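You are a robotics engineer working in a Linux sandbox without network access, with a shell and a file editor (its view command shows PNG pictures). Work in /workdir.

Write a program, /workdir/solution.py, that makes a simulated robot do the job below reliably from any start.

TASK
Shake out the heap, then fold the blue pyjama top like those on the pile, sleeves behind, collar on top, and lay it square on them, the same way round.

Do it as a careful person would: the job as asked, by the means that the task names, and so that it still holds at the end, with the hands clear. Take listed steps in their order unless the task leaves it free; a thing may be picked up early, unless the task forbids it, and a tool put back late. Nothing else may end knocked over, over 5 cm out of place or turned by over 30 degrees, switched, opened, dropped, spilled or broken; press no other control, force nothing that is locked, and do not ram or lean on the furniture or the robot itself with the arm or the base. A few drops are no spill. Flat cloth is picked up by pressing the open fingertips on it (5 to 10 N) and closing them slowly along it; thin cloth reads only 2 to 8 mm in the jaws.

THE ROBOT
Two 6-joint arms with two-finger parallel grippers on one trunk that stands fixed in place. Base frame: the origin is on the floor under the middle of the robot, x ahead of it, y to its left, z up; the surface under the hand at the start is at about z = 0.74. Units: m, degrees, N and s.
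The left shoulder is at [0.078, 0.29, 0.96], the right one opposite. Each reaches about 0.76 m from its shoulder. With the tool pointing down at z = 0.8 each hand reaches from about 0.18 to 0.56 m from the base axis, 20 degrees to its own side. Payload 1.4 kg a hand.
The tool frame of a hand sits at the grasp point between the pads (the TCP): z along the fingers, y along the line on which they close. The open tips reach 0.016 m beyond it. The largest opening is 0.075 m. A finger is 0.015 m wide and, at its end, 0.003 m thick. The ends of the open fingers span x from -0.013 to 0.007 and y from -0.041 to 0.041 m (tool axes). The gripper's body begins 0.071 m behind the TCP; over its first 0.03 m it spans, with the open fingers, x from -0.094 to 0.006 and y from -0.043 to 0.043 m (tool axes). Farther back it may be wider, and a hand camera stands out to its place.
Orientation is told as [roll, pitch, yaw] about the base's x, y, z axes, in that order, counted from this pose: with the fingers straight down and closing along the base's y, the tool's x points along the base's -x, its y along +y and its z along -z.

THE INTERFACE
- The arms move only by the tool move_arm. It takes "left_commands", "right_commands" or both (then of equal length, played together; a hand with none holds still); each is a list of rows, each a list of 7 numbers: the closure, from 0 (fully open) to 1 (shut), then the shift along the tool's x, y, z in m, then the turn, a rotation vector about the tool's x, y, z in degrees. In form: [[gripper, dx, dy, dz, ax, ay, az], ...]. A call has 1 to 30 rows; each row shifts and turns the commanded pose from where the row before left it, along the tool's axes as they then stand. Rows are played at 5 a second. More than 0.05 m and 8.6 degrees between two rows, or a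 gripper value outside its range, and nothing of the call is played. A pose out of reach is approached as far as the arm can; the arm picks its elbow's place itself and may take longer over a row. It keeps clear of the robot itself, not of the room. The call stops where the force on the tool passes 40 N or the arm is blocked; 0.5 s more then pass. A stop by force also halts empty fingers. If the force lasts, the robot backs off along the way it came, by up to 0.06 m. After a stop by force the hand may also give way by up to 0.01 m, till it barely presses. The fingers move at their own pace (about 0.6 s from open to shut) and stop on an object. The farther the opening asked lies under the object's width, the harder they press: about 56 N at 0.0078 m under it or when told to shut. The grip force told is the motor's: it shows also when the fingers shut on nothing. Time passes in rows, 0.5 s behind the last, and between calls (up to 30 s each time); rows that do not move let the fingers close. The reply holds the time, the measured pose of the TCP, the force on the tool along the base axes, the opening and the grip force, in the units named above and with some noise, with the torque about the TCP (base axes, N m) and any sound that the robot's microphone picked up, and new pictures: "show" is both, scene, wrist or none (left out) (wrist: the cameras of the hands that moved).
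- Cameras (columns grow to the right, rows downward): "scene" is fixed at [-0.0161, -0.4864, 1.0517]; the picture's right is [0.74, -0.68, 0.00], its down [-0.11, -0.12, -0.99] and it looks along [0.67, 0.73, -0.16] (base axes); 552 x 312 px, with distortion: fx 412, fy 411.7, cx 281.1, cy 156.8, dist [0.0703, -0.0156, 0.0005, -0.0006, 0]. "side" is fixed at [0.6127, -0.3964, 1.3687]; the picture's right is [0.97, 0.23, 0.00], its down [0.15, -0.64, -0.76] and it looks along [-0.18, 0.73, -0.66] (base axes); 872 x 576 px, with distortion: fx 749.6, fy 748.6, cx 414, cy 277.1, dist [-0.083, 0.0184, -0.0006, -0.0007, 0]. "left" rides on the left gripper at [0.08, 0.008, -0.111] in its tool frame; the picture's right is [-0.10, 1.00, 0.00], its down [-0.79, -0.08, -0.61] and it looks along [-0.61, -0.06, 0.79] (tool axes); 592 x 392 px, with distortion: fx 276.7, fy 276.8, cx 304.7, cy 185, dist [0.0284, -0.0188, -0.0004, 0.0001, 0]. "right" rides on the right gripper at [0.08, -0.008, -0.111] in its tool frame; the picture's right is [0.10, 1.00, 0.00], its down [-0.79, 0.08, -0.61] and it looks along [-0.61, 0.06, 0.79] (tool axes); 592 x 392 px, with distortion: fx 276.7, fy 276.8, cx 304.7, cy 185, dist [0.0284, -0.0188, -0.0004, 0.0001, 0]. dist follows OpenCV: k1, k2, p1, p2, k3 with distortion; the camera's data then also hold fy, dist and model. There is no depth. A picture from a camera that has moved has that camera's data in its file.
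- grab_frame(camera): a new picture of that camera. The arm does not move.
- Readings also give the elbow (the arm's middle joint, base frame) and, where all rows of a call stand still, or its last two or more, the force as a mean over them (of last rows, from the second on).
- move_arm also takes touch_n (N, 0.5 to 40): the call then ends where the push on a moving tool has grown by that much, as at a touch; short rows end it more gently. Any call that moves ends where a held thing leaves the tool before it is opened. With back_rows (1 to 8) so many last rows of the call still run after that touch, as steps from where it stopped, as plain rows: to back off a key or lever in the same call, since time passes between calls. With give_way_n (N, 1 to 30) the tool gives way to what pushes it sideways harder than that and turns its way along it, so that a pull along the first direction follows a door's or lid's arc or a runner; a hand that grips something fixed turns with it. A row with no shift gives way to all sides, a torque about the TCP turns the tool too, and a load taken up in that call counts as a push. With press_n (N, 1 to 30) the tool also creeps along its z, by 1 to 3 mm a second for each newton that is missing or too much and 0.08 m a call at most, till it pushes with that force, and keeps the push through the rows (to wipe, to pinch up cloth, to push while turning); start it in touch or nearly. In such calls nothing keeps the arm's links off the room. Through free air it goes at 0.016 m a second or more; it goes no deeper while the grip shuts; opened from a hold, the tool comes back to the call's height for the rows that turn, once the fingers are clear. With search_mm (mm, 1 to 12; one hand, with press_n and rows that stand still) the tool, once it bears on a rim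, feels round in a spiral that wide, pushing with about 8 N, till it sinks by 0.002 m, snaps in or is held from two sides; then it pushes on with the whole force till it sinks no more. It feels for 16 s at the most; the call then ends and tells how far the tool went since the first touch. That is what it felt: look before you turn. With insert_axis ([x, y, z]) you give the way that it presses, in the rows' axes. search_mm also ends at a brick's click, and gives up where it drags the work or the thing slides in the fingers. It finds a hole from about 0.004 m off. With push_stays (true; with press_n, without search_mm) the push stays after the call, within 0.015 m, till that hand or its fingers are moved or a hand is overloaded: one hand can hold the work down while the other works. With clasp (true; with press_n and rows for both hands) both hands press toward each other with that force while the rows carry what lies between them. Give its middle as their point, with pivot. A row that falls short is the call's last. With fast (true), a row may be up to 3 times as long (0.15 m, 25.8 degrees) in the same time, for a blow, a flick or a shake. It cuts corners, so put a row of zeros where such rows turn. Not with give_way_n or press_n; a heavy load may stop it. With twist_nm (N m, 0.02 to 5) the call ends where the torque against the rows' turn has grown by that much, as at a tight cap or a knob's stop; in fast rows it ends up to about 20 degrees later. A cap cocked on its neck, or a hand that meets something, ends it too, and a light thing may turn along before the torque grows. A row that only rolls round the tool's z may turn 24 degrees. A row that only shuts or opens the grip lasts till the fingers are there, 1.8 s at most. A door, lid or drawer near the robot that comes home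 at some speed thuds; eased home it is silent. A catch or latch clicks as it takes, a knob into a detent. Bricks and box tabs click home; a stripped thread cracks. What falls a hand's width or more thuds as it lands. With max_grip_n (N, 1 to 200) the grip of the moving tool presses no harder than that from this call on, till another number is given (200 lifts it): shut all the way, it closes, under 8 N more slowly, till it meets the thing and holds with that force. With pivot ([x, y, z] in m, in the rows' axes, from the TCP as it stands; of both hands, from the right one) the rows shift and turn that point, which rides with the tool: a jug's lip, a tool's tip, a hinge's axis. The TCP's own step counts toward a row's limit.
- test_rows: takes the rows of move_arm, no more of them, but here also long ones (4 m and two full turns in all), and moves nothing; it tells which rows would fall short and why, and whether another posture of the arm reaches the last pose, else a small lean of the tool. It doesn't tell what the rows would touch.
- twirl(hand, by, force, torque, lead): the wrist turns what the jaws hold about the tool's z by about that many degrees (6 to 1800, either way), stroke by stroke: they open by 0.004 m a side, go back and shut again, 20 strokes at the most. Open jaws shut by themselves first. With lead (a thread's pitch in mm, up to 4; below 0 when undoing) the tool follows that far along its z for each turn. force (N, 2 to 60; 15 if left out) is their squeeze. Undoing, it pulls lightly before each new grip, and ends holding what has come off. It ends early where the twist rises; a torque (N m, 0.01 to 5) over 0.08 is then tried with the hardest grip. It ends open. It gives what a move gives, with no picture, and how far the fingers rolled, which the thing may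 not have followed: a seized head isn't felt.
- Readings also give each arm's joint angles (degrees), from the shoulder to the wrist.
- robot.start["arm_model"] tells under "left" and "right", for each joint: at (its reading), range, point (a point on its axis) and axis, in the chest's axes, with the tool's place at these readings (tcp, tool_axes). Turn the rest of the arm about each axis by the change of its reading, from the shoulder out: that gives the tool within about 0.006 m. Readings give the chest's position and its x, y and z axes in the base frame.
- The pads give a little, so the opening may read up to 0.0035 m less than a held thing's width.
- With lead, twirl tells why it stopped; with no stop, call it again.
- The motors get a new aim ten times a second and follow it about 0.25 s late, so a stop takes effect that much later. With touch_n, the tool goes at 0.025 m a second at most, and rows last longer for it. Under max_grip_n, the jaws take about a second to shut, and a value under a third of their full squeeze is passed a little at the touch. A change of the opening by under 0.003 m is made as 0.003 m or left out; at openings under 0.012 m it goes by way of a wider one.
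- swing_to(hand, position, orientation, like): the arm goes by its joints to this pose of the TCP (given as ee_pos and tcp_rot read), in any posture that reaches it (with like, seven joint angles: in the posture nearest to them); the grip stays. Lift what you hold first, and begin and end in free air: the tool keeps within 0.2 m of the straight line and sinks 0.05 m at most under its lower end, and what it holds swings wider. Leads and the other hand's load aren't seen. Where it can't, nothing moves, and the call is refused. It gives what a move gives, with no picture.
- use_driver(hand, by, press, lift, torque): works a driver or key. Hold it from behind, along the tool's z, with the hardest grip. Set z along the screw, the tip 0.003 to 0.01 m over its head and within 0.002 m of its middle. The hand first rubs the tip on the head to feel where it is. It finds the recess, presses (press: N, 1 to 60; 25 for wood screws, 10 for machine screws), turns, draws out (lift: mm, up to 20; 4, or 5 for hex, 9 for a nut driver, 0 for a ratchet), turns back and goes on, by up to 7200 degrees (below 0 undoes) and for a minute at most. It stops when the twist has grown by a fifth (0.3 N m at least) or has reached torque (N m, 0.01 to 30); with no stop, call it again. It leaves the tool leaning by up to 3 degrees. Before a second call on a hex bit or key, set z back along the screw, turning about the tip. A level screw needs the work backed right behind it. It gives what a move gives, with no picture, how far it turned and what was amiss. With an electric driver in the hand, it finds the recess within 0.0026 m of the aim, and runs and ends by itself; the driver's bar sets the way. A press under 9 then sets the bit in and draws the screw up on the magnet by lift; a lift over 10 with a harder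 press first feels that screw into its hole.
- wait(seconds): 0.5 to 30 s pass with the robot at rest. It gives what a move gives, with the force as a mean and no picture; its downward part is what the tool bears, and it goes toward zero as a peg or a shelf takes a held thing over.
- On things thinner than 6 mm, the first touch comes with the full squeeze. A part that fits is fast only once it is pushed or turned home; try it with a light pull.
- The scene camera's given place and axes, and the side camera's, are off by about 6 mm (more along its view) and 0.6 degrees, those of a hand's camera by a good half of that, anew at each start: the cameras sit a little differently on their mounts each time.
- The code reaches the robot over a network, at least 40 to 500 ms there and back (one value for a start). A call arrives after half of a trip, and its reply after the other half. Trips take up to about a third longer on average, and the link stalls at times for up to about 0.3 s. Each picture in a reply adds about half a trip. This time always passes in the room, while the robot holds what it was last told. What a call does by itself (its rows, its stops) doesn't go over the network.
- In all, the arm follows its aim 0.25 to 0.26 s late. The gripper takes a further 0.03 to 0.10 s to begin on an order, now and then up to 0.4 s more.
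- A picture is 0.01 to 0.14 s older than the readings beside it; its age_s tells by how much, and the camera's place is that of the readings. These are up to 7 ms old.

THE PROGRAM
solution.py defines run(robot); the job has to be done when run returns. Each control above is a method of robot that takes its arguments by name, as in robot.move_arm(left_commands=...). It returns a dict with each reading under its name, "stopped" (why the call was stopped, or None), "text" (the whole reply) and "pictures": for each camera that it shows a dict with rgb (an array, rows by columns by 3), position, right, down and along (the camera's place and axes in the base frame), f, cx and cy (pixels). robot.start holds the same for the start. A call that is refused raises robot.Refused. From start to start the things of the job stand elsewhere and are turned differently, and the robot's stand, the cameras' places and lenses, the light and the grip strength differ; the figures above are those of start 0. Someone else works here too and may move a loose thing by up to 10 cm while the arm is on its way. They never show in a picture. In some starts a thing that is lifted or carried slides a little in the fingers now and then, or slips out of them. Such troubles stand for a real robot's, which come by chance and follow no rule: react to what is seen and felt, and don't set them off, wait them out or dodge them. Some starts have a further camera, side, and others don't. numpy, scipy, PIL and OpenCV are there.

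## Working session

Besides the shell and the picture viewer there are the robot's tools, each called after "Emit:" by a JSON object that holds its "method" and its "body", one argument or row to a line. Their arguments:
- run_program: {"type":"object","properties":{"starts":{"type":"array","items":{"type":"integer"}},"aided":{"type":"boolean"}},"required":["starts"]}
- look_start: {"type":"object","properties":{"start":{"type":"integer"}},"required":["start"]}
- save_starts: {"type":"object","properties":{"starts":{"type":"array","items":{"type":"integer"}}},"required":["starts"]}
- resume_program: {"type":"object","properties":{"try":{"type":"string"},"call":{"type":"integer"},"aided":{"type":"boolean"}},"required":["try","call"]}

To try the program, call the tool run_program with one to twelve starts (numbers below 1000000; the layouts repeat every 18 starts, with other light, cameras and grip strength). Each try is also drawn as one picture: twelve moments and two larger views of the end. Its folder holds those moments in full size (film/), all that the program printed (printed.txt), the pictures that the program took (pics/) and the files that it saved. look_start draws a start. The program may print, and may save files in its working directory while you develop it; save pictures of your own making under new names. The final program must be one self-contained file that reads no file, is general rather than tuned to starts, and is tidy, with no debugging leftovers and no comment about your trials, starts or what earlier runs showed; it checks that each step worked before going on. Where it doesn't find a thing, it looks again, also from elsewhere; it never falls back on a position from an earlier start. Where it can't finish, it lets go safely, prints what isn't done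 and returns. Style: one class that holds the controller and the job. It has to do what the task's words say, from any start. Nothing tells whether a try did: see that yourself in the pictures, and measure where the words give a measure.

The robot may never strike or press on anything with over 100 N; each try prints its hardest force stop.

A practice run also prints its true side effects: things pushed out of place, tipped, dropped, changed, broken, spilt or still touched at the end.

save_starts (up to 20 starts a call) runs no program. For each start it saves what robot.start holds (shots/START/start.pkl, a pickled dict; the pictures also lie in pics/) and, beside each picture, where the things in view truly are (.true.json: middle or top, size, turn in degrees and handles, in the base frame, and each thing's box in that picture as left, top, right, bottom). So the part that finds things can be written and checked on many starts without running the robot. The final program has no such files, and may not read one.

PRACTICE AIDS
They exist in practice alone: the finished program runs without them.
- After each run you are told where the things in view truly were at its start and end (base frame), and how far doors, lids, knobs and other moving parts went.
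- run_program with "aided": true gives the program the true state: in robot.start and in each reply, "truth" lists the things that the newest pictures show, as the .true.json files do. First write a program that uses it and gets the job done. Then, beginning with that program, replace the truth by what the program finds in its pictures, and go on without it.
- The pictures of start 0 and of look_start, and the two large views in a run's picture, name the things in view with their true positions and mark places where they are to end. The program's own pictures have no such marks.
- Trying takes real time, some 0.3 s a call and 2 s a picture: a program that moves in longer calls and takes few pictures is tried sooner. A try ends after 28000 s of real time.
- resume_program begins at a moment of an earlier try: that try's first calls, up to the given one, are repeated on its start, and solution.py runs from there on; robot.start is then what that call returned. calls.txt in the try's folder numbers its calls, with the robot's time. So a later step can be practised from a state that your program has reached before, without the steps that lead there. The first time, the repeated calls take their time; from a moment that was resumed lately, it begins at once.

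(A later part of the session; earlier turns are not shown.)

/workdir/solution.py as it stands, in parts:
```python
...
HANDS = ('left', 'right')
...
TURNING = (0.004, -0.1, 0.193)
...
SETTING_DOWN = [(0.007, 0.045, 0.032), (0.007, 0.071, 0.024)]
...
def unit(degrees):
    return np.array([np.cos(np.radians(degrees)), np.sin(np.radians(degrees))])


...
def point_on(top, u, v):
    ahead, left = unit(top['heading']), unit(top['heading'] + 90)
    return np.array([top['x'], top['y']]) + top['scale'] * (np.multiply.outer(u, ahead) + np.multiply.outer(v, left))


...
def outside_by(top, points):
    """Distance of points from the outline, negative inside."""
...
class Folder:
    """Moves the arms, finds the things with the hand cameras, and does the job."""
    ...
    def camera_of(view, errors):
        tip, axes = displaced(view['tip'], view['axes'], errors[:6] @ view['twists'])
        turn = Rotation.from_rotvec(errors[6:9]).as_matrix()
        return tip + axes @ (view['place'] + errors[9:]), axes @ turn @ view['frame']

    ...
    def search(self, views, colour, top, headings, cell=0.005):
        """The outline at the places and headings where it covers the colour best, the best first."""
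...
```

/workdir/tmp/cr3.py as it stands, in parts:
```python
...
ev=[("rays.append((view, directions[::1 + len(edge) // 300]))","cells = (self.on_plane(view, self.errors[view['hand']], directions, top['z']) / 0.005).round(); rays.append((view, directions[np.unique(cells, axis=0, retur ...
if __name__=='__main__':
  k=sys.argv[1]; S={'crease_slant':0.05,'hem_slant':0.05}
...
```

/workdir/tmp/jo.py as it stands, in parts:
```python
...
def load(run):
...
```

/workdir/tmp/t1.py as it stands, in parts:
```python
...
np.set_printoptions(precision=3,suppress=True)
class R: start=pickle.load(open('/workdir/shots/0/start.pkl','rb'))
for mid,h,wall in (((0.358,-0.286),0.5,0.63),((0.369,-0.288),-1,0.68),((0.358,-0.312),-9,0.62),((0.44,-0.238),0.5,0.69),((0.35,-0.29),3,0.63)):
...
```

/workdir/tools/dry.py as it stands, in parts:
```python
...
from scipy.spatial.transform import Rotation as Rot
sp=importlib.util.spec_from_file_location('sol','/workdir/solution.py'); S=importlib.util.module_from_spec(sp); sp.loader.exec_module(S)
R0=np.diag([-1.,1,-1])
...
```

View /workdir/tmp/a.png

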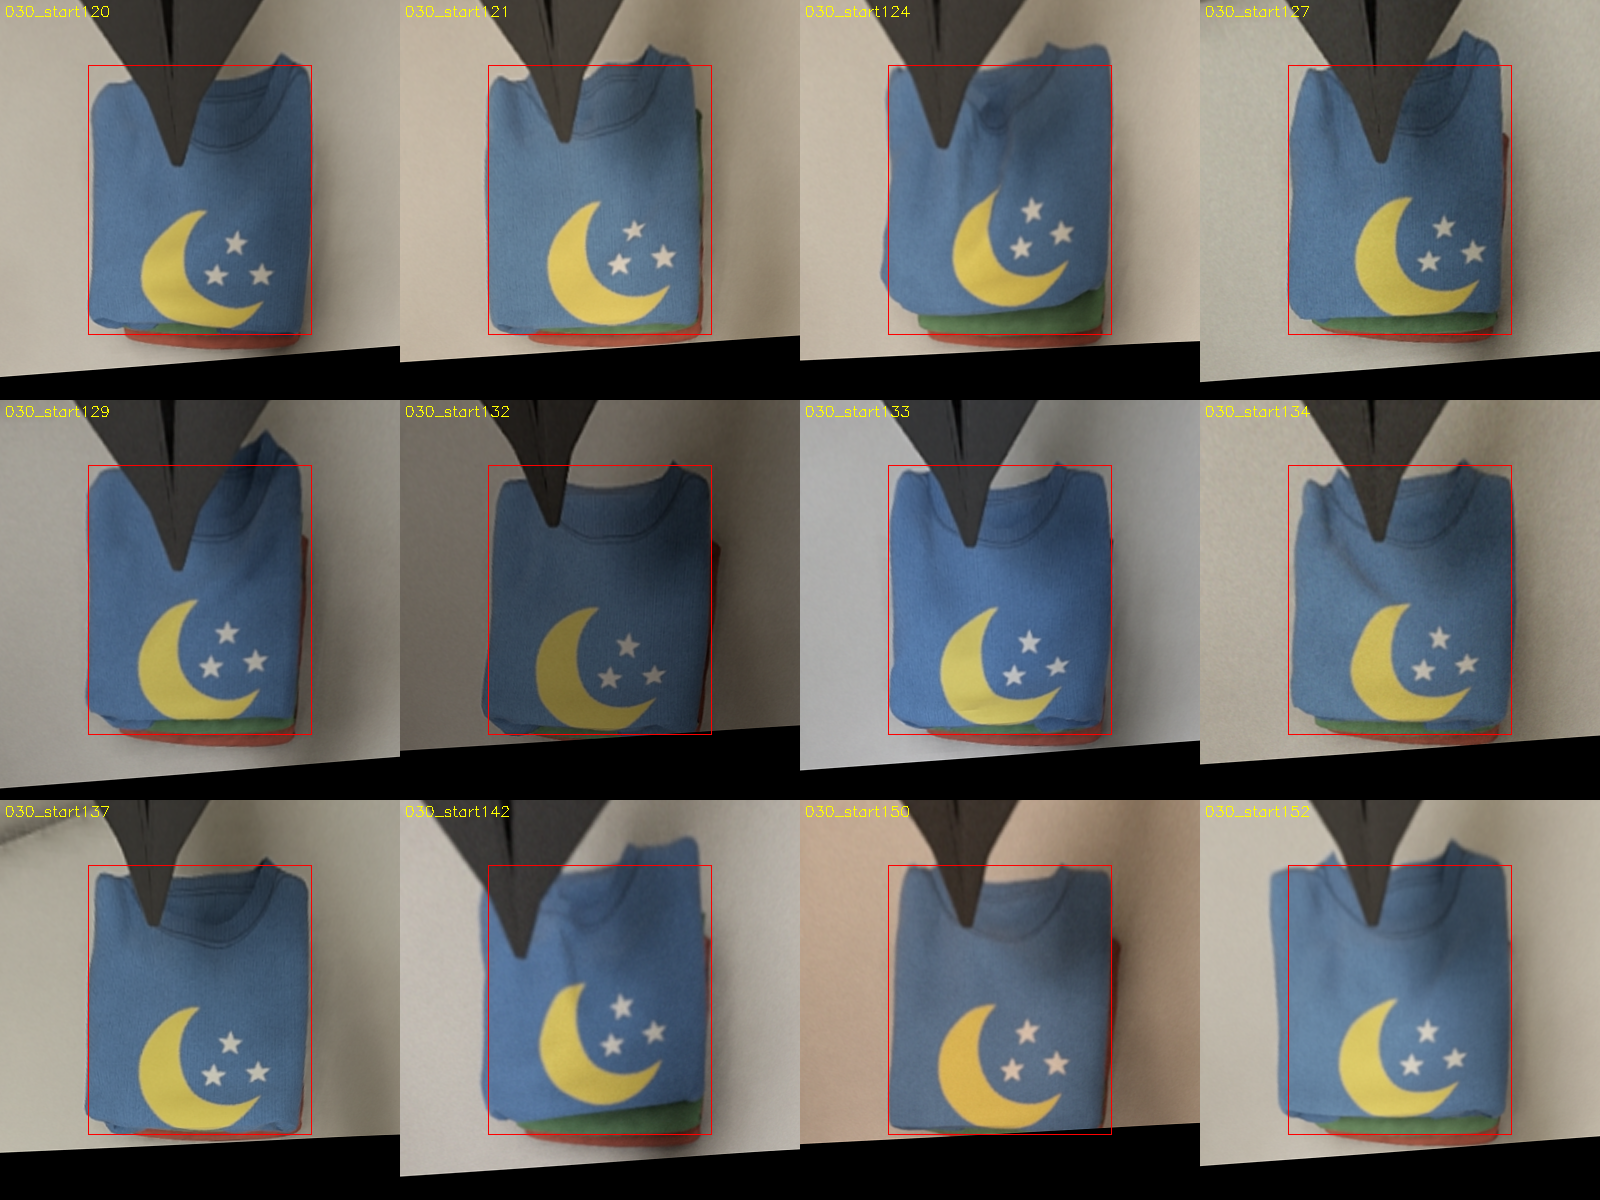

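```bash
cd /workdir && cat tools/skew.py; cat tools/hang.py; cat tools/inboard.py; sed -n '/take n/,$p' runs/030_start142/log.txt | tail -n +22 | cut -c1-230 | head -48
```

```text
import sys,re,glob,numpy as np
sys.path.insert(0,'/workdir'); from solution import *
for run in [r for g in sys.argv[1].split(',') for r in sorted(glob.glob('/workdir/runs/'+g),key=lambda r:int(r.split('start')[1]))]:
    T=open(run+'/log.txt').read().split('\n'); idx=[i for i,l in enumerate(T) if l.startswith('      hem')]; out=''
    for i in idx[:2]:
        P=[np.array((m[0]+' '+m[1]).split(),float) for m in re.findall(r'\|[lr] \[([^]]*)\] \[([^]]*)\]',T[i-1])]
        Q=np.array([np.array(m.split(','),float) for m in re.findall(r'\[([-0-9., ]+)\]',T[i])])
        if len(Q)<5 or len(P)<2: continue
        e=normalised((P[1]-P[0])[:2]); tip,neck=Q[2],Q[4]
        out+=' | dz(r-l) %3.0f  tip-neck %4.0f dz %3.0f  neck below r %3.0f tip below l %3.0f'%(1000*(P[1]-P[0])[2],1000*(tip-neck)[:2]@e,1000*(neck-tip)[2],1000*(P[1][2]-neck[2]),1000*(P[0][2]-tip[2]))
    n=[l for l in T if 'NEAT' in l]
    print(run.split('/')[-1].ljust(14),out,n[0].split('{')[0][6:] if n else '')
# hang.py glob k cam : picture after the k-th carry of the second lift
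import sys,glob,re,cv2,numpy as np
def crop(f,size,name):
    im=cv2.imread(f)
    if im is None: return np.zeros((size,size,3),np.uint8)
    b=im.astype(int); m=((b[...,0]-b[...,2])>20).astype(np.uint8); m=cv2.erode(m,np.ones((3,3))); ys,xs=np.nonzero(m)
    if len(xs)<100: return np.zeros((size,size,3),np.uint8)
    cx,cy=(xs.min()+xs.max())//2,(ys.min()+ys.max())//2; r=max(np.ptp(xs),np.ptp(ys))//2+20
    p=cv2.copyMakeBorder(im,r,r,r,r,cv2.BORDER_CONSTANT); c=cv2.resize(p[cy:cy+2*r,cx:cx+2*r],(size,size),interpolation=cv2.INTER_CUBIC)
    c=np.clip(c*1.4,0,255).astype(np.uint8); cv2.putText(c,name,(4,16),0,0.5,(0,255,255),1); return c
ims=[]; size=280
for run in sorted(glob.glob('/workdir/runs/'+sys.argv[1]),key=lambda r:int(r.split('start')[1])):
    fs=sorted(glob.glob(run+'/v_*_carry_scene.jpg'))
    for k in map(int,sys.argv[2].split(',')):
        ims.append(crop(fs[k].replace('scene',sys.argv[3] if len(sys.argv)>3 else 'scene') if k<len(fs) else '',size,run.split('start')[1]+' k%d'%k))
ims+=[0*ims[0]]*(-len(ims)%6); cv2.imwrite('/workdir/tmp/a.png',np.vstack([np.hstack(ims[i:i+6]) for i in range(0,len(ims),6)]))
import sys,glob,re,cv2,numpy as np
sys.path.insert(0,'/workdir'); from solution import *
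import pickle,json
fr=np.array([[-0.10,1,0],[-0.79,-0.08,-0.61],[-0.61,-0.06,0.79]]); fr=normalised(fr); pl=np.array([0.08,0.008,-0.111-TIP]); ims=[]
for run in [r for g in sys.argv[1].split(',') for r in sorted(glob.glob('/workdir/runs/'+g),key=lambda r:int(r.split('start')[1]))]:
    fs=sorted(glob.glob(run+'/v_*_grip_left.jpg')); T=open(run+'/log.txt').read().split('\n')
    P=lambda l:[np.array((m[0]+' '+m[1]).split(),float) for m in re.findall(r'\|[lr] \[([^]]*)\] \[([^]]*)\]',l)]
    k=[i for i,x in enumerate(T) if ' pinch n6' in x][-1]; a=P(T[k])[0]; b=P(T[k+1])[0]; w=re.findall(r'w([0-9.]+)',T[k+2])
    L=pickle.load(open(run+'/log.pkl','rb')); v=[v for v in [e for e in L if e[0]=='views'][-1][2] if v['hand']=='left'][0]
    i=[k for k,e in enumerate(L) if e[0]=='locate' and e[2]=='blue' and e[3]['z']>0.77][0]; H=[x for x in L[:i] if x[0]=='locate' and x[2]=='blue'][-1][3]
    E=[e for e in L if e[0]=='views'][-1][3]['left']
    A=axes_of(np.r_[0,0,0,0,a[4],0]); c=A@(v['place']+E[9:]); F=A@Rotation.from_rotvec(E[6:9]).as_matrix()@v['frame']
    N=300; cell=0.0006; x,y=np.meshgrid((N/3-np.arange(N*2//3))*cell,(N/2-np.arange(N))*cell,indexing='ij')
    px=cv2.projectPoints(((np.dstack([x,y,0*x])-c)@F).reshape(-1,3),np.zeros(3),np.zeros(3),*v['lens'])[0].reshape(*x.shape,2).astype(np.float32)
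    im=cv2.remap(cv2.imread(fs[-2]),px,None,cv2.INTER_CUBIC); q=im.astype(float); bl=(q[...,0]-q[...,2])/(q.sum(-1)+12)>0.06
    edge=np.median([x[np.nonzero(bl[:,j])[0].max(),0] for j in range(N//2-30,N//2+30) if bl[:,j].any()])
    creep=(b-a)[:2]@unit(a[3])
    im=np.clip(im*1.4,0,255).astype(np.uint8); cv2.line(im,(0,N//3),(N,N//3),(0,0,255),1); cv2.putText(im,run.split('/')[-1]+' %.0f+%.0f'%(-1000*edge,1000*creep),(4,16),0,0.5,(0,0,255),1); ims.append(im)
    i=[i for i,l in enumerate(T) if l.startswith('  TELL') and 'green' in T[i+1]][0]
    Q=np.array([np.array(m.split(','),float) for m in re.findall(r'\[([-0-9., ]+)\]',T[i])]); top=float(re.search(r'top ([0-9.]+)',T[i])[1])
    g=np.array(re.findall(r'\[([-0-9., ]+)\]',T[i+1])[0].split(','),float); h=float(T[i+1].split()[-1])
    C=(np.c_[(Q[:,:2]-g[:2])@unit(h),(Q[:,:2]-g[:2])@unit(h+90)]*1000)[5:]; C=C[np.lexsort((-np.sign(C[:,1]),-np.sign(C[:,0])))]
    print(run.split('/')[-1].ljust(14),'inboard %3.0f creep %3.0f sum %3.0f'%(-1000*edge,1000*creep,1000*(creep-edge)),'u %.0f crease %.0f'%(1000*cloth_coordinates(H,a)[0],1000*(H['crease']+0.09*H['crease_slant'])),w,'NR-FR %4.0f NRv %4.0f NL-FL %4.0f top %3.0f'%(C[3,0]-C[1,0],C[3,1],C[2,0]-C[0,0],1000*top-782))
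ims+=[0*ims[0]]*(-len(ims)%6); cv2.imwrite('/workdir/tmp/a.png',np.vstack([np.hstack(ims[i:i+6]) for i in range(0,len(ims),6)]))
#19 94s slide_pi n7 |r [ 0.316 -0.62   0.862] [-14.  26. -11.] e[-3. 10. -8.] F2 w0.0
#20 96s slide_pi n6 |r [ 0.318 -0.623  0.758] [-14.  42.  -8.] e[-1.  7. -7.] F2 w0.0
#21 101s slide_pi n24 |r [ 0.352 -0.415  0.756] [-11.   3.  -7.] e[ 2. -7.  3.] F-0 w0.0
#22 103s slide_pi n6 |r [ 0.349 -0.438  0.879] [-12.   2.  -6.] e[ 5. -3. -1.] F-2 w0.0
#23 106s look_ove n5 |l [ 0.3   -0.02   0.954] [-34.   4. -21.] e[ 0.  7. -6.] F1 w0.0 |r [ 0.297 -0.29   1.003] [-16.  -0.  -0.] e[ 2. -4.  3.] F0 w0.0
  SEE green x=0.028 y=-0.258 z=0.777 heading=-9.746 scale=0.993 crease=0.233 left=0.089 right=0.089 seen=0.936 agrees=0.957 mid [ 0.363 -0.315]
  TRUE centre=[0.362, -0.317, 0.771] yaw=-99.0  neck seen [ 0.453 -0.331]
#24 110s find_hal n9 |l [0.398 0.146 0.996] [-74.   7.   2.] e[-0.  5. -4.] F0 w0.0 |r [ 0.302 -0.235  1.003] [-19.  -0.  -0.] e[ 2. -3.  3.] F-2 w0.0
  SEE blue x=0.342 y=0.355 z=0.745 heading=-76.114 scale=0.999 crease=0.220 crease_slant=0.015 hem=0.421 hem_slant=0.030 left=0.232 left_slant=-0.089 right=0.246 right_slant=-0.149 seen=0.755 agrees=0.963 mid [0.422 0.029]
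  TRUE centre=[0.411, 0.04, 0.747] neck=[0.441, -0.072, 0.743] [[0.595, -0.021, 0.742], [0.273, -0.088, 0.747]] neck seen [ 0.446 -0.066]
#25 115s take n15 |l [0.492 0.153 0.801] [-75.  35.  -0.] e[-2.  9. -4.] F0 w60.1 |r [ 0.52  -0.006  0.807] [-92. -38.  -0.] e[-2. -2.  2.] F1 w59.8
   mismatch blue 0.005
#26 117s pinch n3 |l [0.493 0.151 0.759] [-75.  35.  -0.] e[-1.  8. -3.] F1 w60.1 |r [ 0.521 -0.005  0.766] [-92. -38.   0.] e[-1. -1.  4.] F0 w59.8
#27 118s pinch n1 |l [0.491 0.151 0.752] [-76.  35.   0.] e[-1.  1. -0.] F2 w60.1 |r [ 0.52  -0.011  0.753] [-93. -38.  -1.] e[-1.  1.  1.] F4 w59.8
#28 120s pinch n6 |l [0.495 0.143 0.746] [-77.  36.   0.] e[0. 0. 3.] F8 w60.1 T-0.04 |r [ 0.521 -0.003  0.752] [-93. -40.  -1.] e[0. 0. 3.] F8 w59.8 T0.08
#29 125s pinch n5 |l [0.499 0.136 0.744] [-77.  37.   1.] e[0. 0. 3.] F9 w4.7 T0.10 |r [0.522 0.005 0.746] [-93. -41.  -0.] e[0. 0. 3.] F11 w5.8 T-0.21
#30 126s pinch n2 |l [0.493 0.148 0.775] [-77.  37.   1.] e[-2.  5. -5.] F-1 w4.7 |r [ 0.524 -0.009  0.769] [-94. -41.  -1.] e[  3.  -6. -11.] F-2 w5.8
#31 131s carry n14 |l [0.385 0.098 1.074] [-85.  28.   7.] e[-4.  1. -4.] F0 w4.7 |r [ 0.455 -0.045  1.079] [-68. -36.  21.] e[ 4. -7. -7.] F-2 w5.8
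      hem [[0.476, -0.057, 1.021], [0.479, -0.084, 0.852]] slv [[0.432, -0.062, 0.766], [0.445, 0.045, 0.968]] neck [0.464, -0.1, 1.024]
#32 137s carry n20 |l [ 0.3   -0.047  1.073] [-36.  24. -37.] e[-0. 10. -5.] F3 w4.3 |r [ 0.444 -0.101  1.075] [-21. -20.  58.] e[ -1. -11. -11.] F-1 w5.0
      hem [[0.474, -0.095, 1.024], [0.496, -0.101, 0.855]] slv [[0.442, -0.12, 0.766], [0.399, -0.048, 0.959]] neck [0.498, -0.121, 1.024]
#33 143s carry n21 |l [ 0.256 -0.375  0.908] [-17.  23. -57.] e[-6.  1.  6.] F0 w4.3 |r [ 0.404 -0.4    0.901] [-15. -10.   6.] e[-3.  8. -1.] F-1 w5.0
      hem [[0.433, -0.383, 0.85], [0.455, -0.252, 0.789]] slv [[0.424, -0.186, 0.745], [0.349, -0.321, 0.794]] neck [0.463, -0.394, 0.864]
#34 146s carry n6 |l [ 0.257 -0.395  0.971] [-22.  20. -71.] e[-2. -0. -3.] F0 w4.3 |r [ 0.403 -0.427  0.971] [-13.   0.  -2.] e[-1.  0. -4.] F1 w5.0
      hem [[0.434, -0.42, 0.919], [0.458, -0.355, 0.787]] slv [[0.438, -0.275, 0.783], [0.353, -0.396, 0.836]] neck [0.461, -0.425, 0.939]
#35 150s carry n13 |l [ 0.277 -0.276  0.828] [-13.  19. -52.] e[-6. -3. -5.] F-2 w4.3 |r [ 0.426 -0.315  0.834] [-18. -21.  23.] e[-2. -9.  1.] F1 w5.0
      hem [[0.446, -0.326, 0.786], [0.46, -0.355, 0.785]] slv [[0.438, -0.274, 0.783], [0.362, -0.376, 0.792]] neck [0.473, -0.329, 0.791]
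#36 153s carry n8 |l [ 0.293 -0.228  0.808] [-14.  17. -46.] e[ 2. -1.  2.] F-2 w4.3 |r [ 0.436 -0.259  0.804] [-20. -25.  42.] e[ 0.  0. -2.] F1 w5.0
      hem [[0.452, -0.296, 0.783], [0.461, -0.354, 0.785]] slv [[0.439, -0.274, 0.783], [0.371, -0.351, 0.8]] neck [0.482, -0.308, 0.78]
#37 156s release n1 |l [ 0.294 -0.228  0.809] [-14.  17. -46.] e[ 3. -1.  3.] F-1 w41.0 |r [ 0.44  -0.256  0.806] [-20. -25.  43.] e[ 5.  4. -0.] F1 w41.0
#38 158s release n7 |l [ 0.3   -0.199  0.919] [-15.  18. -46.] e[ 4. -2.  3.] F-2 w41.0 |r [ 0.446 -0.228  0.908] [-18. -18.  48.] e[ 5.  2. -8.] F-0 w41.0
#39 161s look_ove n9 |l [ 0.304 -0.041  0.963] [-35.   4. -31.] e[4. 0. 3.] F0 w0.0 |r [ 0.286 -0.296  0.998] [-11.  -2.  13.] e[ 8.  5. -2.] F2 w0.0
  SEE blue x=0.045 y=-0.266 z=0.794 heading=-8.001 crease=0.225 left=0.094 right=0.091 seen=0.819 agrees=0.929 mid [ 0.379 -0.313]
  TRUE centre=[0.371, -0.31, 0.794] neck=[0.483, -0.31, 0.778] [[0.454, -0.298, 0.783], [0.461, -0.354, 0.785]] neck seen [ 0.475 -0.326]
  TELL 40 laid [[0.454, -0.298, 0.783], [0.461, -0.354, 0.785], [0.439, -0.274, 0.783], [0.371, -0.351, 0.8]] neck [0.483, -0.31, 0.778] top 0.817 corners [[0.476, -0.416, 0.797], [0.466, -0.23, 0.787], [0.278, -0.211, 0.807], [0.
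      green [0.362, -0.317, 0.771] -9.0
      red [0.356, -0.33, 0.75] -11.0
#41 166s pat_flat n14 |r [ 0.297 -0.37   0.855] [75.  1.  2.] e[ 1.  7. -2.] F-0 w60.1
#42 167s pat_flat n4 |r [ 0.298 -0.369  0.796] [79.  1.  1.] e[ 2.  7. -1.] F2 w60.1
#43 169s pat_flat n5 |r [ 0.3   -0.37   0.789] [79.  1.  1.] e[0. 0. 3.] F1 w60.1 T-0.03
#44 171s pat_flat n4 |r [ 0.303 -0.377  0.856] [79.  1. -0.] e[ 7. -1. -1.] F-2 w60.1
#45 172s pat_flat n3 |r [ 0.407 -0.395  0.859] [79.  1. -1.] e[7. 0. 2.] F-0 w60.1
#46 173s pat_flat n4 |r [ 0.399 -0.394  0.8  ] [79.  1.  1.] e[-1.  1.  3.] F2 w60.1
#47 175s pat_flat n5 |r [ 0.401 -0.395  0.789] [79.  1.  0.] e[0. 0. 3.] F2 w60.1 T-0.03
#48 176s pat_flat n4 |r [ 0.404 -0.395  0.855] [79.  1. -0.] e[ 4. -1. -2.] F-2 w60.1
#49 178s pat_flat n4 |r [ 0.428 -0.256  0.859] [81.  1.  0.] e[ 4. -3.  2.] F-1 w60.1
#50 180s pat_flat n4 |r [ 0.422 -0.254  0.802] [80.  1.  1.] e[-2. -1.  5.] F1 w60.1
#51 181s pat_flat n5 |r [ 0.424 -0.253  0.791] [80.  1.  1.] e[0. 0. 3.] F2 w60.1 T-0.07
```

```bash
cd /workdir && cat tools/dry.py | head -60; cat > tools/fwd.py <<'E'
import sys,re,glob,pickle,numpy as np
sys.path.insert(0,'/workdir'); from solution import *
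rows=[]
for run in [r for g in sys.argv[1].split(',') for r in sorted(glob.glob('/workdir/runs/'+g),key=lambda r:int(r.split('start')[1]))]:
    T=open(run+'/log.txt').read().split('\n'); src=open(run+'/solution.py').read()
    drag=eval(re.search(r'^TURNING = (.*)',src,re.M)[1])[0]; setd=eval(re.search(r'^SETTING_DOWN = (.*)',src,re.M)[1])[1][0]
    P=lambda l:[np.array((m[0]+' '+m[1]).split(),float) for m in re.findall(r'\|[lr] \[([^]]*)\] \[([^]]*)\]',l)]
    k=[i for i,x in enumerate(T) if ' pinch n6' in x][-1]; pin=P(T[k])
    idx=[i for i,l in enumerate(T) if l.startswith('      hem') and i>k and 'STOP' not in T[i-1]]
    i=[i for i,l in enumerate(T) if l.startswith('  TELL') and 'green' in T[i+1]][0]
    V=lambda l:np.array([np.array(m.split(','),float) for m in re.findall(r'\[([-0-9., ]+)\]',l)])
    Q=V(T[i]); g=V(T[i+1])[0]; h=float(T[i+1].split()[-1]); loc=lambda Q:np.c_[(Q[:,:2]-g[:2])@unit(h),(Q[:,:2]-g[:2])@unit(h+90)]*1000
    L=loc(Q); C=L[5:]; C=C[np.lexsort((-np.sign(C[:,1]),-np.sign(C[:,0])))]
    hang,turn,last=P(T[idx[1]-1]),P(T[idx[-3]-1]),P(T[idx[-1]-1]); H=loc(V(T[idx[1]])); hz=V(T[idx[1]])[:,2]; Tn=loc(V(T[idx[-3]]))
    seen=[l for l in T[:k] if 'SEE green' in l][-1]; sm=np.array(re.search(r'mid \[(.*)\]',seen)[1].split(),float); sh=float(re.search(r'heading=(\S+)',seen)[1])
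    r=int(run.split('start')[1])
    rows.append((r%18,run.split('/')[-1].replace('_start',' ').ljust(8)+' right %4.0f left %4.0f'%((C[1,0]+C[3,0])/2-1000*drag,(C[0,0]+C[2,0])/2-1000*setd)
      +' | pile err %3.0f %3.0f %4.1f'%(*loc(sm[None])[0],sh-h)+' | tilts %3.0f %3.0f'%(pin[0][4],pin[1][4])+' hang %3.0f/%3.0f %3.0f/%3.0f dz %3.0f'%(*hang[0][4:],*hang[1][4:],1000*(hang[1][2]-hang[0][2]))
      +' neck %3.0f tip %3.0f'%(H[4,0]-1000*drag,H[2,0]-1000*drag)+' | turn %3.0f/%3.0f %3.0f/%3.0f dz %3.0f'%(*turn[0][4:],*turn[1][4:],1000*(turn[1][2]-turn[0][2]))+' neck %3.0f tip %3.0f'%(Tn[4,0]-1000*drag,Tn[2,0]-1000*drag)+' | last %3.0f/%3.0f %3.0f/%3.0f'%(*last[0][4:],*last[1][4:])))
for l,r in sorted(rows): print('%2d'%l,r)
E
python3 tools/fwd.py '027_*,028_*,029_*,030_*'
```

```text
import sys,pickle,json,glob,importlib.util,os,numpy as np
from scipy.spatial.transform import Rotation as Rot
sp=importlib.util.spec_from_file_location('sol','/workdir/solution.py'); S=importlib.util.module_from_spec(sp); sp.loader.exec_module(S)
R0=np.diag([-1.,1,-1])
class Fake:
    class Refused(Exception): pass
    def __init__(s,n):
        s.start=pickle.load(open(f'/workdir/shots/{n}/start.pkl','rb')); th={}
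        for f in glob.glob(f'/workdir/shots/{n if n else 18}/pics/*.true.json'):
            for t in json.load(open(f))['things']: th[t['name']]=t
        s.th=th; s.r=dict(s.start); s.dry=True
        s.p={h:(np.array(s.r[h+'_ee_pos']),Rot.from_euler('xyz',s.r[h+'_tcp_rot'],degrees=True).as_matrix()@R0) for h in S.HANDS}
        T=th['blue pyjama top']; s.walls=(T['centre'][0]+0.232,T['centre'][1]+0.46,T['centre'][1]-0.69); s.worst=[1,1,1]
    def locate(s,b,colour,top,cal):
        q=dict(seen=1,agrees=1,sticks_out=0)
        if cal:
            T=s.th['blue pyjama top']; oc=np.array(T['own_corners'])[:,:2]; o=(oc[0]+oc[1])/2
            return S.outline(x=o[0],y=o[1],heading=S.heading_of(T['neck'][:2]-o),errors={h:np.zeros(12) for h in S.HANDS},**q)
        if colour=='green' and not getattr(b,'pushed',0):
            G=s.th['folded green pyjama top']; a=G['yaw']+90; x,y=G['centre'][:2]-0.3415*S.unit(a); return {**top,'x':x,'y':y,'heading':a,**q}
        return {**top,**q}
    def move_arm(s,**k):
        s.r=dict(s.r); s.r['pictures']={}
        for h in S.HANDS:
            rows=k.get(h+'_commands') or []; p,R=s.p[h]; assert len(rows)<=30
            for r in rows:
                m=3 if k.get('fast') else 1
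                assert np.linalg.norm(r[1:4])<=0.05*m and np.linalg.norm(r[4:])<=8.6*m,r
                p=p+R@r[1:4]; R=R@Rot.from_rotvec(r[4:],degrees=True).as_matrix(); s.r[h+'_grip_width']=max(0.075*(1-r[0]),0.004)
                B=S.posture(h,S.pose_of(p+S.TIP*R[:,2],R),np.zeros(6))[1]; ok=B[:,0]>s.walls[0]-0.55
                c=[(s.walls[0]-B[:,0]-S.RADII).min(),(s.walls[1]-B[:,1]-S.RADII)[ok].min(),(B[:,1]-s.walls[2]-S.RADII)[ok].min()]; s.worst=np.minimum(s.worst,c)
            s.p[h]=(p,R); s.r[h+'_ee_pos']=p.tolist(); s.r[h+'_tcp_rot']=Rot.from_matrix(R@R0).as_euler('xyz',degrees=True).tolist()
        s.r['time_s']+=0.9+0.2*max(len(k.get(h+'_commands') or []) for h in S.HANDS); return s.r
    def wait(s,seconds): return s.r
os.chdir('/workdir/tmp')
for n in sys.argv[1:]:
    print('=====',n); f=Fake(int(n)); S.run(f); print('WALLS far/left/right',f.worst,'time %.0f'%f.r['time_s'])
 0 027 72   right   -1 left  -11 | pile err   7  13  0.9 | tilts  36  -1 hang  22/-35  10/ 46 dz   3 neck  73 tip  -8 | turn  23/-59  10/  8 dz   7 neck  99 tip  23 | last  20/-51  -1/  5
 0 028 90   right    1 left  -22 | pile err   5  10  0.9 | tilts  36 -12 hang  25/-35  -1/ 54 dz   6 neck  73 tip   4 | turn  22/-61   9/ 12 dz  12 neck  97 tip  35 | last  20/-51  -3/  7
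 1 028 91   right    5 left   -5 | pile err  -9  -6 -0.9 | tilts  36 -16 hang  23/-33  -4/ 40 dz   3 neck  77 tip   1 | turn  23/-65   1/ 11 dz  11 neck 101 tip  32 | last  21/-51 -13/  8
 1 030 127  right    5 left  -15 | pile err  -8  -4 -1.2 | tilts  36 -10 hang  23/-36  -2/ 40 dz   4 neck  81 tip   5 | turn  25/-64   1/ 11 dz  12 neck 102 tip  31 | last  21/-50  -8/  6
 2 027 74   right   -6 left  -17 | pile err   2  12  1.2 | tilts  36  -3 hang  38/-26  -2/ 64 dz   3 neck  66 tip -15 | turn  26/-61   7/ 17 dz   9 neck  92 tip  19 | last  21/-55   8/ 10
 2 028 92   right   -3 left   -9 | pile err   2  16  1.1 | tilts  36 -19 hang  34/-31 -13/ 69 dz  -1 neck  68 tip -25 | turn  25/-63   5/ 31 dz   6 neck  94 tip  22 | last  21/-51  -1/ 25
 2 029 110  right    5 left   -6 | pile err   2  15  0.8 | tilts  36 -21 hang  41/ -7 -16/ 71 dz   0 neck  74 tip   1 | turn  25/-66   5/ 23 dz   8 neck 103 tip  51 | last  20/-52  -3/ 27
 3 027 75   right   -2 left  -11 | pile err   1 -10 -1.3 | tilts  36  -6 hang  23/-34   4/ 35 dz   7 neck  76 tip   1 | turn  23/-62   2/ 14 dz   8 neck  99 tip  18 | last  21/-52  -6/  6
 3 028 93   right   -4 left  -14 | pile err   1 -11 -2.1 | tilts  36  -0 hang  23/-37   6/ 35 dz  11 neck  78 tip   6 | turn  25/-60   3/ 15 dz  11 neck  94 tip  19 | last  22/-51  -1/  5
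 3 030 129  right    4 left  -13 | pile err   1 -13 -1.0 | tilts  36  -6 hang  23/-36   5/ 35 dz   9 neck  77 tip  -3 | turn  25/-62   3/ 13 dz  11 neck 105 tip  23 | last  22/-51  -6/  5
 4 027 76   right   -5 left  -20 | pile err  -1   2  0.3 | tilts  36  -4 hang  42/-44  -2/ 61 dz   5 neck  69 tip -19 | turn  27/-67   5/ 18 dz   7 neck 101 tip -11 | last  21/-54   8/  9
 4 028 94   right   -2 left  -20 | pile err  -1  -0 -0.1 | tilts  36  -3 hang  43/-33  -1/ 58 dz   2 neck  72 tip -23 | turn  29/-67   3/ 22 dz   6 neck 101 tip   5 | last  22/-50   7/  9
 4 029 112  right   -8 left  -11 | pile err  -1  -2  0.1 | tilts  36 -17 hang  44/-10 -10/ 65 dz  -4 neck  61 tip -46 | turn  27/-70   4/ 22 dz   9 neck  90 tip   5 | last  22/-52 -13/ 46
 5 027 77   right   -1 left   -6 | pile err -12 -14 -3.3 | tilts  36  -5 hang  22/-37   6/ 41 dz   5 neck  77 tip -16 | turn  23/-64   6/ 12 dz  14 neck 104 tip   4 | last  21/-51  -5/  5
 5 028 95   right    1 left   -9 | pile err -12 -14 -3.4 | tilts  36  -0 hang  22/-35   7/ 39 dz  11 neck  87 tip  19 | turn  25/-60   6/ 14 dz  11 neck 111 tip  29 | last  21/-51  -1/  5
 6 028 96   right  -14 left  -15 | pile err  16   0 -0.3 | tilts  36  -3 hang  23/-41   3/ 34 dz   7 neck  87 tip  15 | turn  16/-75   7/ 12 dz -10 neck 103 tip  22 | last  12/-32  -4/ 10
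 6 029 114  right   -5 left  -22 | pile err  15   1  0.5 | tilts  36  -6 hang  22/-40   1/ 37 dz  10 neck  80 tip   7 | turn  17/-75   8/ 15 dz  -2 neck  95 tip  21 | last  12/-30  -8/ 11
 6 030 132  right  -12 left  -11 | pile err  15   3  0.7 | tilts  36  -0 hang  22/-42   7/ 30 dz  10 neck  75 tip  -4 | turn  17/-73   8/ 14 dz   4 neck  95 tip   9 | last  13/-32  -3/ 12
 6 030 150  right  -15 left   -6 | pile err  16   2 -1.0 | tilts  36  -1 hang  22/-39   7/ 32 dz   8 neck  81 tip   9 | turn  17/-72   8/ 14 dz   8 neck  93 tip  27 | last  13/-32  -3/ 13
 7 027 79   right   -1 left  -17 | pile err  11   0  1.3 | tilts  36 -14 hang  23/-41   0/ 38 dz   4 neck  73 tip  -5 | turn  17/-73   4/  4 dz   5 neck 103 tip  26 | last  14/-35 -14/  4
 7 028 97   right    1 left  -14 | pile err   8   4 -0.4 | tilts  36  -2 hang  23/-41   5/ 32 dz  11 neck  82 tip  22 | turn  19/-67   6/ 15 dz  13 neck  97 tip  37 | last  14/-36  -4/  9
 7 030 133  right   -9 left  -15 | pile err   7   0  0.4 | tilts  36  -3 hang  23/-40   2/ 38 dz  10 neck  81 tip   9 | turn  21/-66   7/ 16 dz   3 neck  94 tip  12 | last  15/-41  -4/  5
 8 028 98   right   -9 left  -12 | pile err  11   1  0.3 | tilts  36 -10 hang  22/-40  -3/ 42 dz   6 neck  74 tip -17 | turn  16/-68   7/  9 dz  -8 neck  96 tip -12 | last  13/-37 -10/  4
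 8 029 116  right  -18 left   -8 | pile err  11  -1  0.0 | tilts  36 -15 hang  22/-39  -6/ 46 dz   4 neck  72 tip -16 | turn  17/-72   6/  3 dz  -8 neck  90 tip -15 | last  13/-36 -15/  3
 8 030 134  right   -4 left  -12 | pile err  12   0  1.1 | tilts  36 -15 hang  22/-40   2/ 37 dz   3 neck  73 tip   5 | turn  18/-72   7/  5 dz  -3 neck  97 tip  21 | last  14/-38 -15/  4
 8 030 152  right   -1 left   -8 | pile err  13   0  0.5 | tilts  36 -12 hang  24/-45   7/ 32 dz   7 neck  79 tip  13 | turn  21/-64   8/ 17 dz  -5 neck 100 tip  25 | last  15/-40 -12/  6
 9 027 81   right   -5 left  -16 | pile err  -4  -8 -0.2 | tilts  36  -0 hang  40/-26   7/ 52 dz   6 neck  75 tip -18 | turn  25/-63   3/ 18 dz   7 neck 103 tip  -9 | last  22/-52   3/  3
 9 028 99   right   -4 left  -12 | pile err  -5  -6 -0.6 | tilts  36 -13 hang  40/-28  -2/ 55 dz   4 neck  69 tip -20 | turn  26/-67   3/ 21 dz   0 neck  97 tip   8 | last  21/-52  -7/ 18
 9 029 117  right  -11 left  -16 | pile err  -5  -4  0.7 | tilts  36  -0 hang  36/-25   7/ 50 dz   5 neck  65 tip -37 | turn  25/-62   5/ 16 dz  13 neck  98 tip -10 | last  22/-52  -0/  6
10 028 100  right    3 left  -18 | pile err -14  -5 -0.2 | tilts  36 -20 hang  23/-21  -6/ 47 dz   3 neck  73 tip   3 | turn  26/-58   4/ 11 dz  10 neck 106 tip  46 | last  21/-51 -18/ 32
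11 027 83   right    6 left  -15 | pile err  -6  13  1.8 | tilts  36 -15 hang  40/-37 -10/ 72 dz   4 neck  72 tip  -6 | turn  25/-69  10/ 19 dz   8 neck  93 tip  26 | last  20/-51   0/ 27
11 028 101  right    7 left  -11 | pile err  -6  14  1.4 | tilts  36 -10 hang  37/-66 -13/ 79 dz   7 neck  69 tip -13 | turn  27/-70  11/ 26 dz   7 neck  92 tip  24 | last  21/-51   0/ 29
11 029 119  right  -14 left   -9 | pile err  -7  12  2.1 | tilts  36  -2 hang  35/-64   4/ 60 dz   5 neck  73 tip -28 | turn  28/-68  13/ 10 dz   3 neck 102 tip  11 | last  22/-52   1/ 23
11 030 137  right  -17 left  -14 | pile err  -8  14  2.4 | tilts  36  -6 hang  33/-81  -6/ 78 dz  10 neck  63 tip -29 | turn  26/-71  11/ 30 dz   7 neck  90 tip   8 | last  21/-52   1/ 25
12 029 102  right  -10 left  -14 | pile err  -5  -9 -2.4 | tilts  36  -7 hang  23/-37   9/ 26 dz   6 neck  78 tip -11 | turn  20/-69   3/ 14 dz  12 neck  95 tip   5 | last  19/-48  -8/  5
12 030 120  right  -12 left  -22 | pile err  -5 -11 -2.9 | tilts  36  -6 hang  22/-39   7/ 32 dz   6 neck  77 tip -14 | turn  19/-65   5/ 14 dz  13 neck  87 tip   3 | last  20/-50  -6/  6
13 027 85   right   -6 left  -15 | pile err   3   3  0.9 | tilts  36  -1 hang  22/-39   7/ 49 dz  10 neck  79 tip -13 | turn  25/-54  10/ 15 dz   6 neck 104 tip   7 | last  21/-50  -1/  6
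13 029 103  right    3 left   -9 | pile err   5   3  0.5 | tilts  36  -9 hang  23/-40  -0/ 53 dz   7 neck  74 tip -10 | turn  23/-57  11/ 10 dz  -1 neck  98 tip   9 | last  23/-51  -5/  7
13 030 121  right   -4 left  -22 | pile err   6   0  0.5 | tilts  36  -2 hang  23/-38   5/ 48 dz  11 neck  73 tip   4 | turn  25/-52  11/ 15 dz  12 neck 100 tip  22 | last  22/-50  -2/  5
14 029 104  right    1 left  -13 | pile err  -4  -3 -0.3 | tilts  36 -13 hang  43/-26 -11/ 64 dz   0 neck  72 tip -23 | turn  29/-70   7/  8 dz   1 neck 100 tip  16 | last  22/-53  -9/ 27
15 027 87   right   -8 left  -22 | pile err   3  -5 -0.8 | tilts  36  -1 hang  31/-20   7/ 53 dz   5 neck  70 tip -11 | turn  24/-60   7/ 15 dz  11 neck  96 tip   7 | last  22/-51   3/  2
15 029 105  right   -6 left  -13 | pile err   2  -1 -0.4 | tilts  36   0 hang  29/-21   9/ 49 dz   2 neck  71 tip  -8 | turn  25/-56   7/ 17 dz   9 neck 104 tip  20 | last  21/-51   2/  3
16 027 88   right    2 left   -7 | pile err   3   1  0.0 | tilts  36   0 hang  22/-40   6/ 30 dz  12 neck  96 tip  41 | turn  15/-71   6/ 15 dz  -4 neck 113 tip  37 | last  12/-41   0/  5
16 029 106  right   15 left  -10 | pile err   2   3 -0.1 | tilts  35  -2 hang  23/-40   3/ 32 dz  10 neck  87 tip  40 | turn  13/-67   4/ 13 dz   3 neck 108 tip  57 | last  12/-40  -2/  4
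16 030 124  right   22 left    0 | pile err   4   3 -0.2 | tilts  36 -40 hang  22/-38 -23/ 65 dz  -1 neck  97 tip  27 | turn  18/-66   3/  3 dz  -1 neck 108 tip  64 | last  16/-47 -21/ 31
16 030 142  right   19 left  -12 | pile err   1   2 -0.7 | tilts  36 -40 hang  24/-37 -20/ 58 dz   2 neck 100 tip  44 | turn  20/-71   0/ -2 dz   0 neck 111 tip  64 | last  17/-46 -25/ 42
17 027 89   right    7 left  -19 | pile err -24 -19 -0.3 | tilts  36  -8 hang  39/-60  -1/ 44 dz   2 neck  69 tip -29 | turn  29/-66   5/-20 dz  -6 neck 108 tip   3 | last  22/-52  -8/  3
17 029 107  right    1 left  -13 | pile err -23 -16 -1.1 | tilts  36  -4 hang  43/-41   2/ 41 dz   6 neck  64 tip -21 | turn  30/-63   6/-19 dz   5 neck 106 tip   9 | last  22/-51  -4/  1
```

```bash
cd /workdir && cat > tools/hover.py <<'E'
import sys,re,glob,pickle,cv2,numpy as np
sys.path.insert(0,'/workdir'); from solution import *
class R: start=pickle.load(open('/workdir/shots/0/start.pkl','rb'))
def data(run):
    L=pickle.load(open(run+'/log.pkl','rb')); T=open(run+'/log.txt').read().split('\n')
    i=[k for k,e in enumerate(L) if e[0]=='locate' and e[2]=='blue' and e[3]['z']>0.77][0]
    j=[k for k,x in enumerate(L[:i]) if x[0]=='locate' and x[2]=='blue'][-1]; top=L[j][3]; e=L[j+1]; assert e[0]=='views'
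    P=lambda l:[np.array((m[0]+' '+m[1]).split(),float) for m in re.findall(r'\|[lr] \[([^]]*)\] \[([^]]*)\]',l)]
    k=[i for i,x in enumerate(T) if ' pinch n6' in x][-1]; pin=P(T[k]); shut=P(T[k+1])
    i=[i for i,l in enumerate(T) if l.startswith('  TELL') and 'green' in T[i+1]][0]
    V=lambda l:np.array([np.array(m.split(','),float) for m in re.findall(r'\[([-0-9., ]+)\]',l)])
    Q=V(T[i]); g=V(T[i+1])[0]; h=float(T[i+1].split()[-1]); Lc=np.c_[(Q[:,:2]-g[:2])@unit(h),(Q[:,:2]-g[:2])@unit(h+90)]*1000
    C=Lc[5:]; C=C[np.lexsort((-np.sign(C[:,1]),-np.sign(C[:,0])))]; src=open(run+'/solution.py').read()
    drag=eval(re.search(r'^TURNING = (.*)',src,re.M)[1])[0]; setd=eval(re.search(r'^SETTING_DOWN = (.*)',src,re.M)[1])[1][0]
    return dict(top=top,views=e[2],errors=e[3],pin=pin,shut=shut,right=(C[1,0]+C[3,0])/2-1000*drag,left=(C[0,0]+C[2,0])/2-1000*setd,neck=Lc[4],C=C,L=Lc,T=T,src=src)
def runs(pat): return sorted([r for g in pat.split(',') for r in glob.glob('/workdir/runs/'+g)],key=lambda r:(int(r.split('start')[1])%18,r))
if __name__=='__main__':
    ims=[]; N=320; c=0.0011
    for run in runs(sys.argv[1]):
        d=data(run); top=d['top']; v=[v for v in d['views'] if v['hand']==sys.argv[2]][0]; pin=d['pin'][HANDS.index(sys.argv[2])]
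        a,l=np.meshgrid((N/2-np.arange(N))*c,(N/2-np.arange(N))*c,indexing='ij'); g=point_on(top,(0.40 if sys.argv[2]=='right' else 0.28)+a,0.09+l)
        pl,fr=Folder.camera_of(v,d['errors'][v['hand']]); loc=(np.dstack([g,np.full((N,N),0.745)])-pl)@fr
        px=cv2.projectPoints(loc.reshape(-1,3),np.zeros(3),np.zeros(3),*v['lens'])[0].reshape(N,N,2).astype(np.float32)
        im=cv2.remap(v['rgb'][:,:,::-1].copy(),px,None,cv2.INTER_CUBIC); im=np.clip(im*1.3,0,255).astype(np.uint8)
        im[abs(outside_by(top,g))<c/2]=(0,0,255); im[np.linalg.norm(g-pin[:2],axis=-1)<0.003]=(0,255,0)
        cv2.putText(im,run.split('/')[-1]+' %.0f'%(d['right']-d['left']),(4,16),0,0.5,(0,255,255),1); ims.append(im)
    ims+=[0*ims[0]]*(-len(ims)%5); cv2.imwrite('/workdir/tmp/a.png',np.vstack([np.hstack(ims[i:i+5]) for i in range(0,len(ims),5)]))
E
python3 tools/hover.py '030_*,029_start106,029_start119,029_start110,027_start88,027_start89,028_start90,028_start100,029_start116' right
```

```text
(no output)
```

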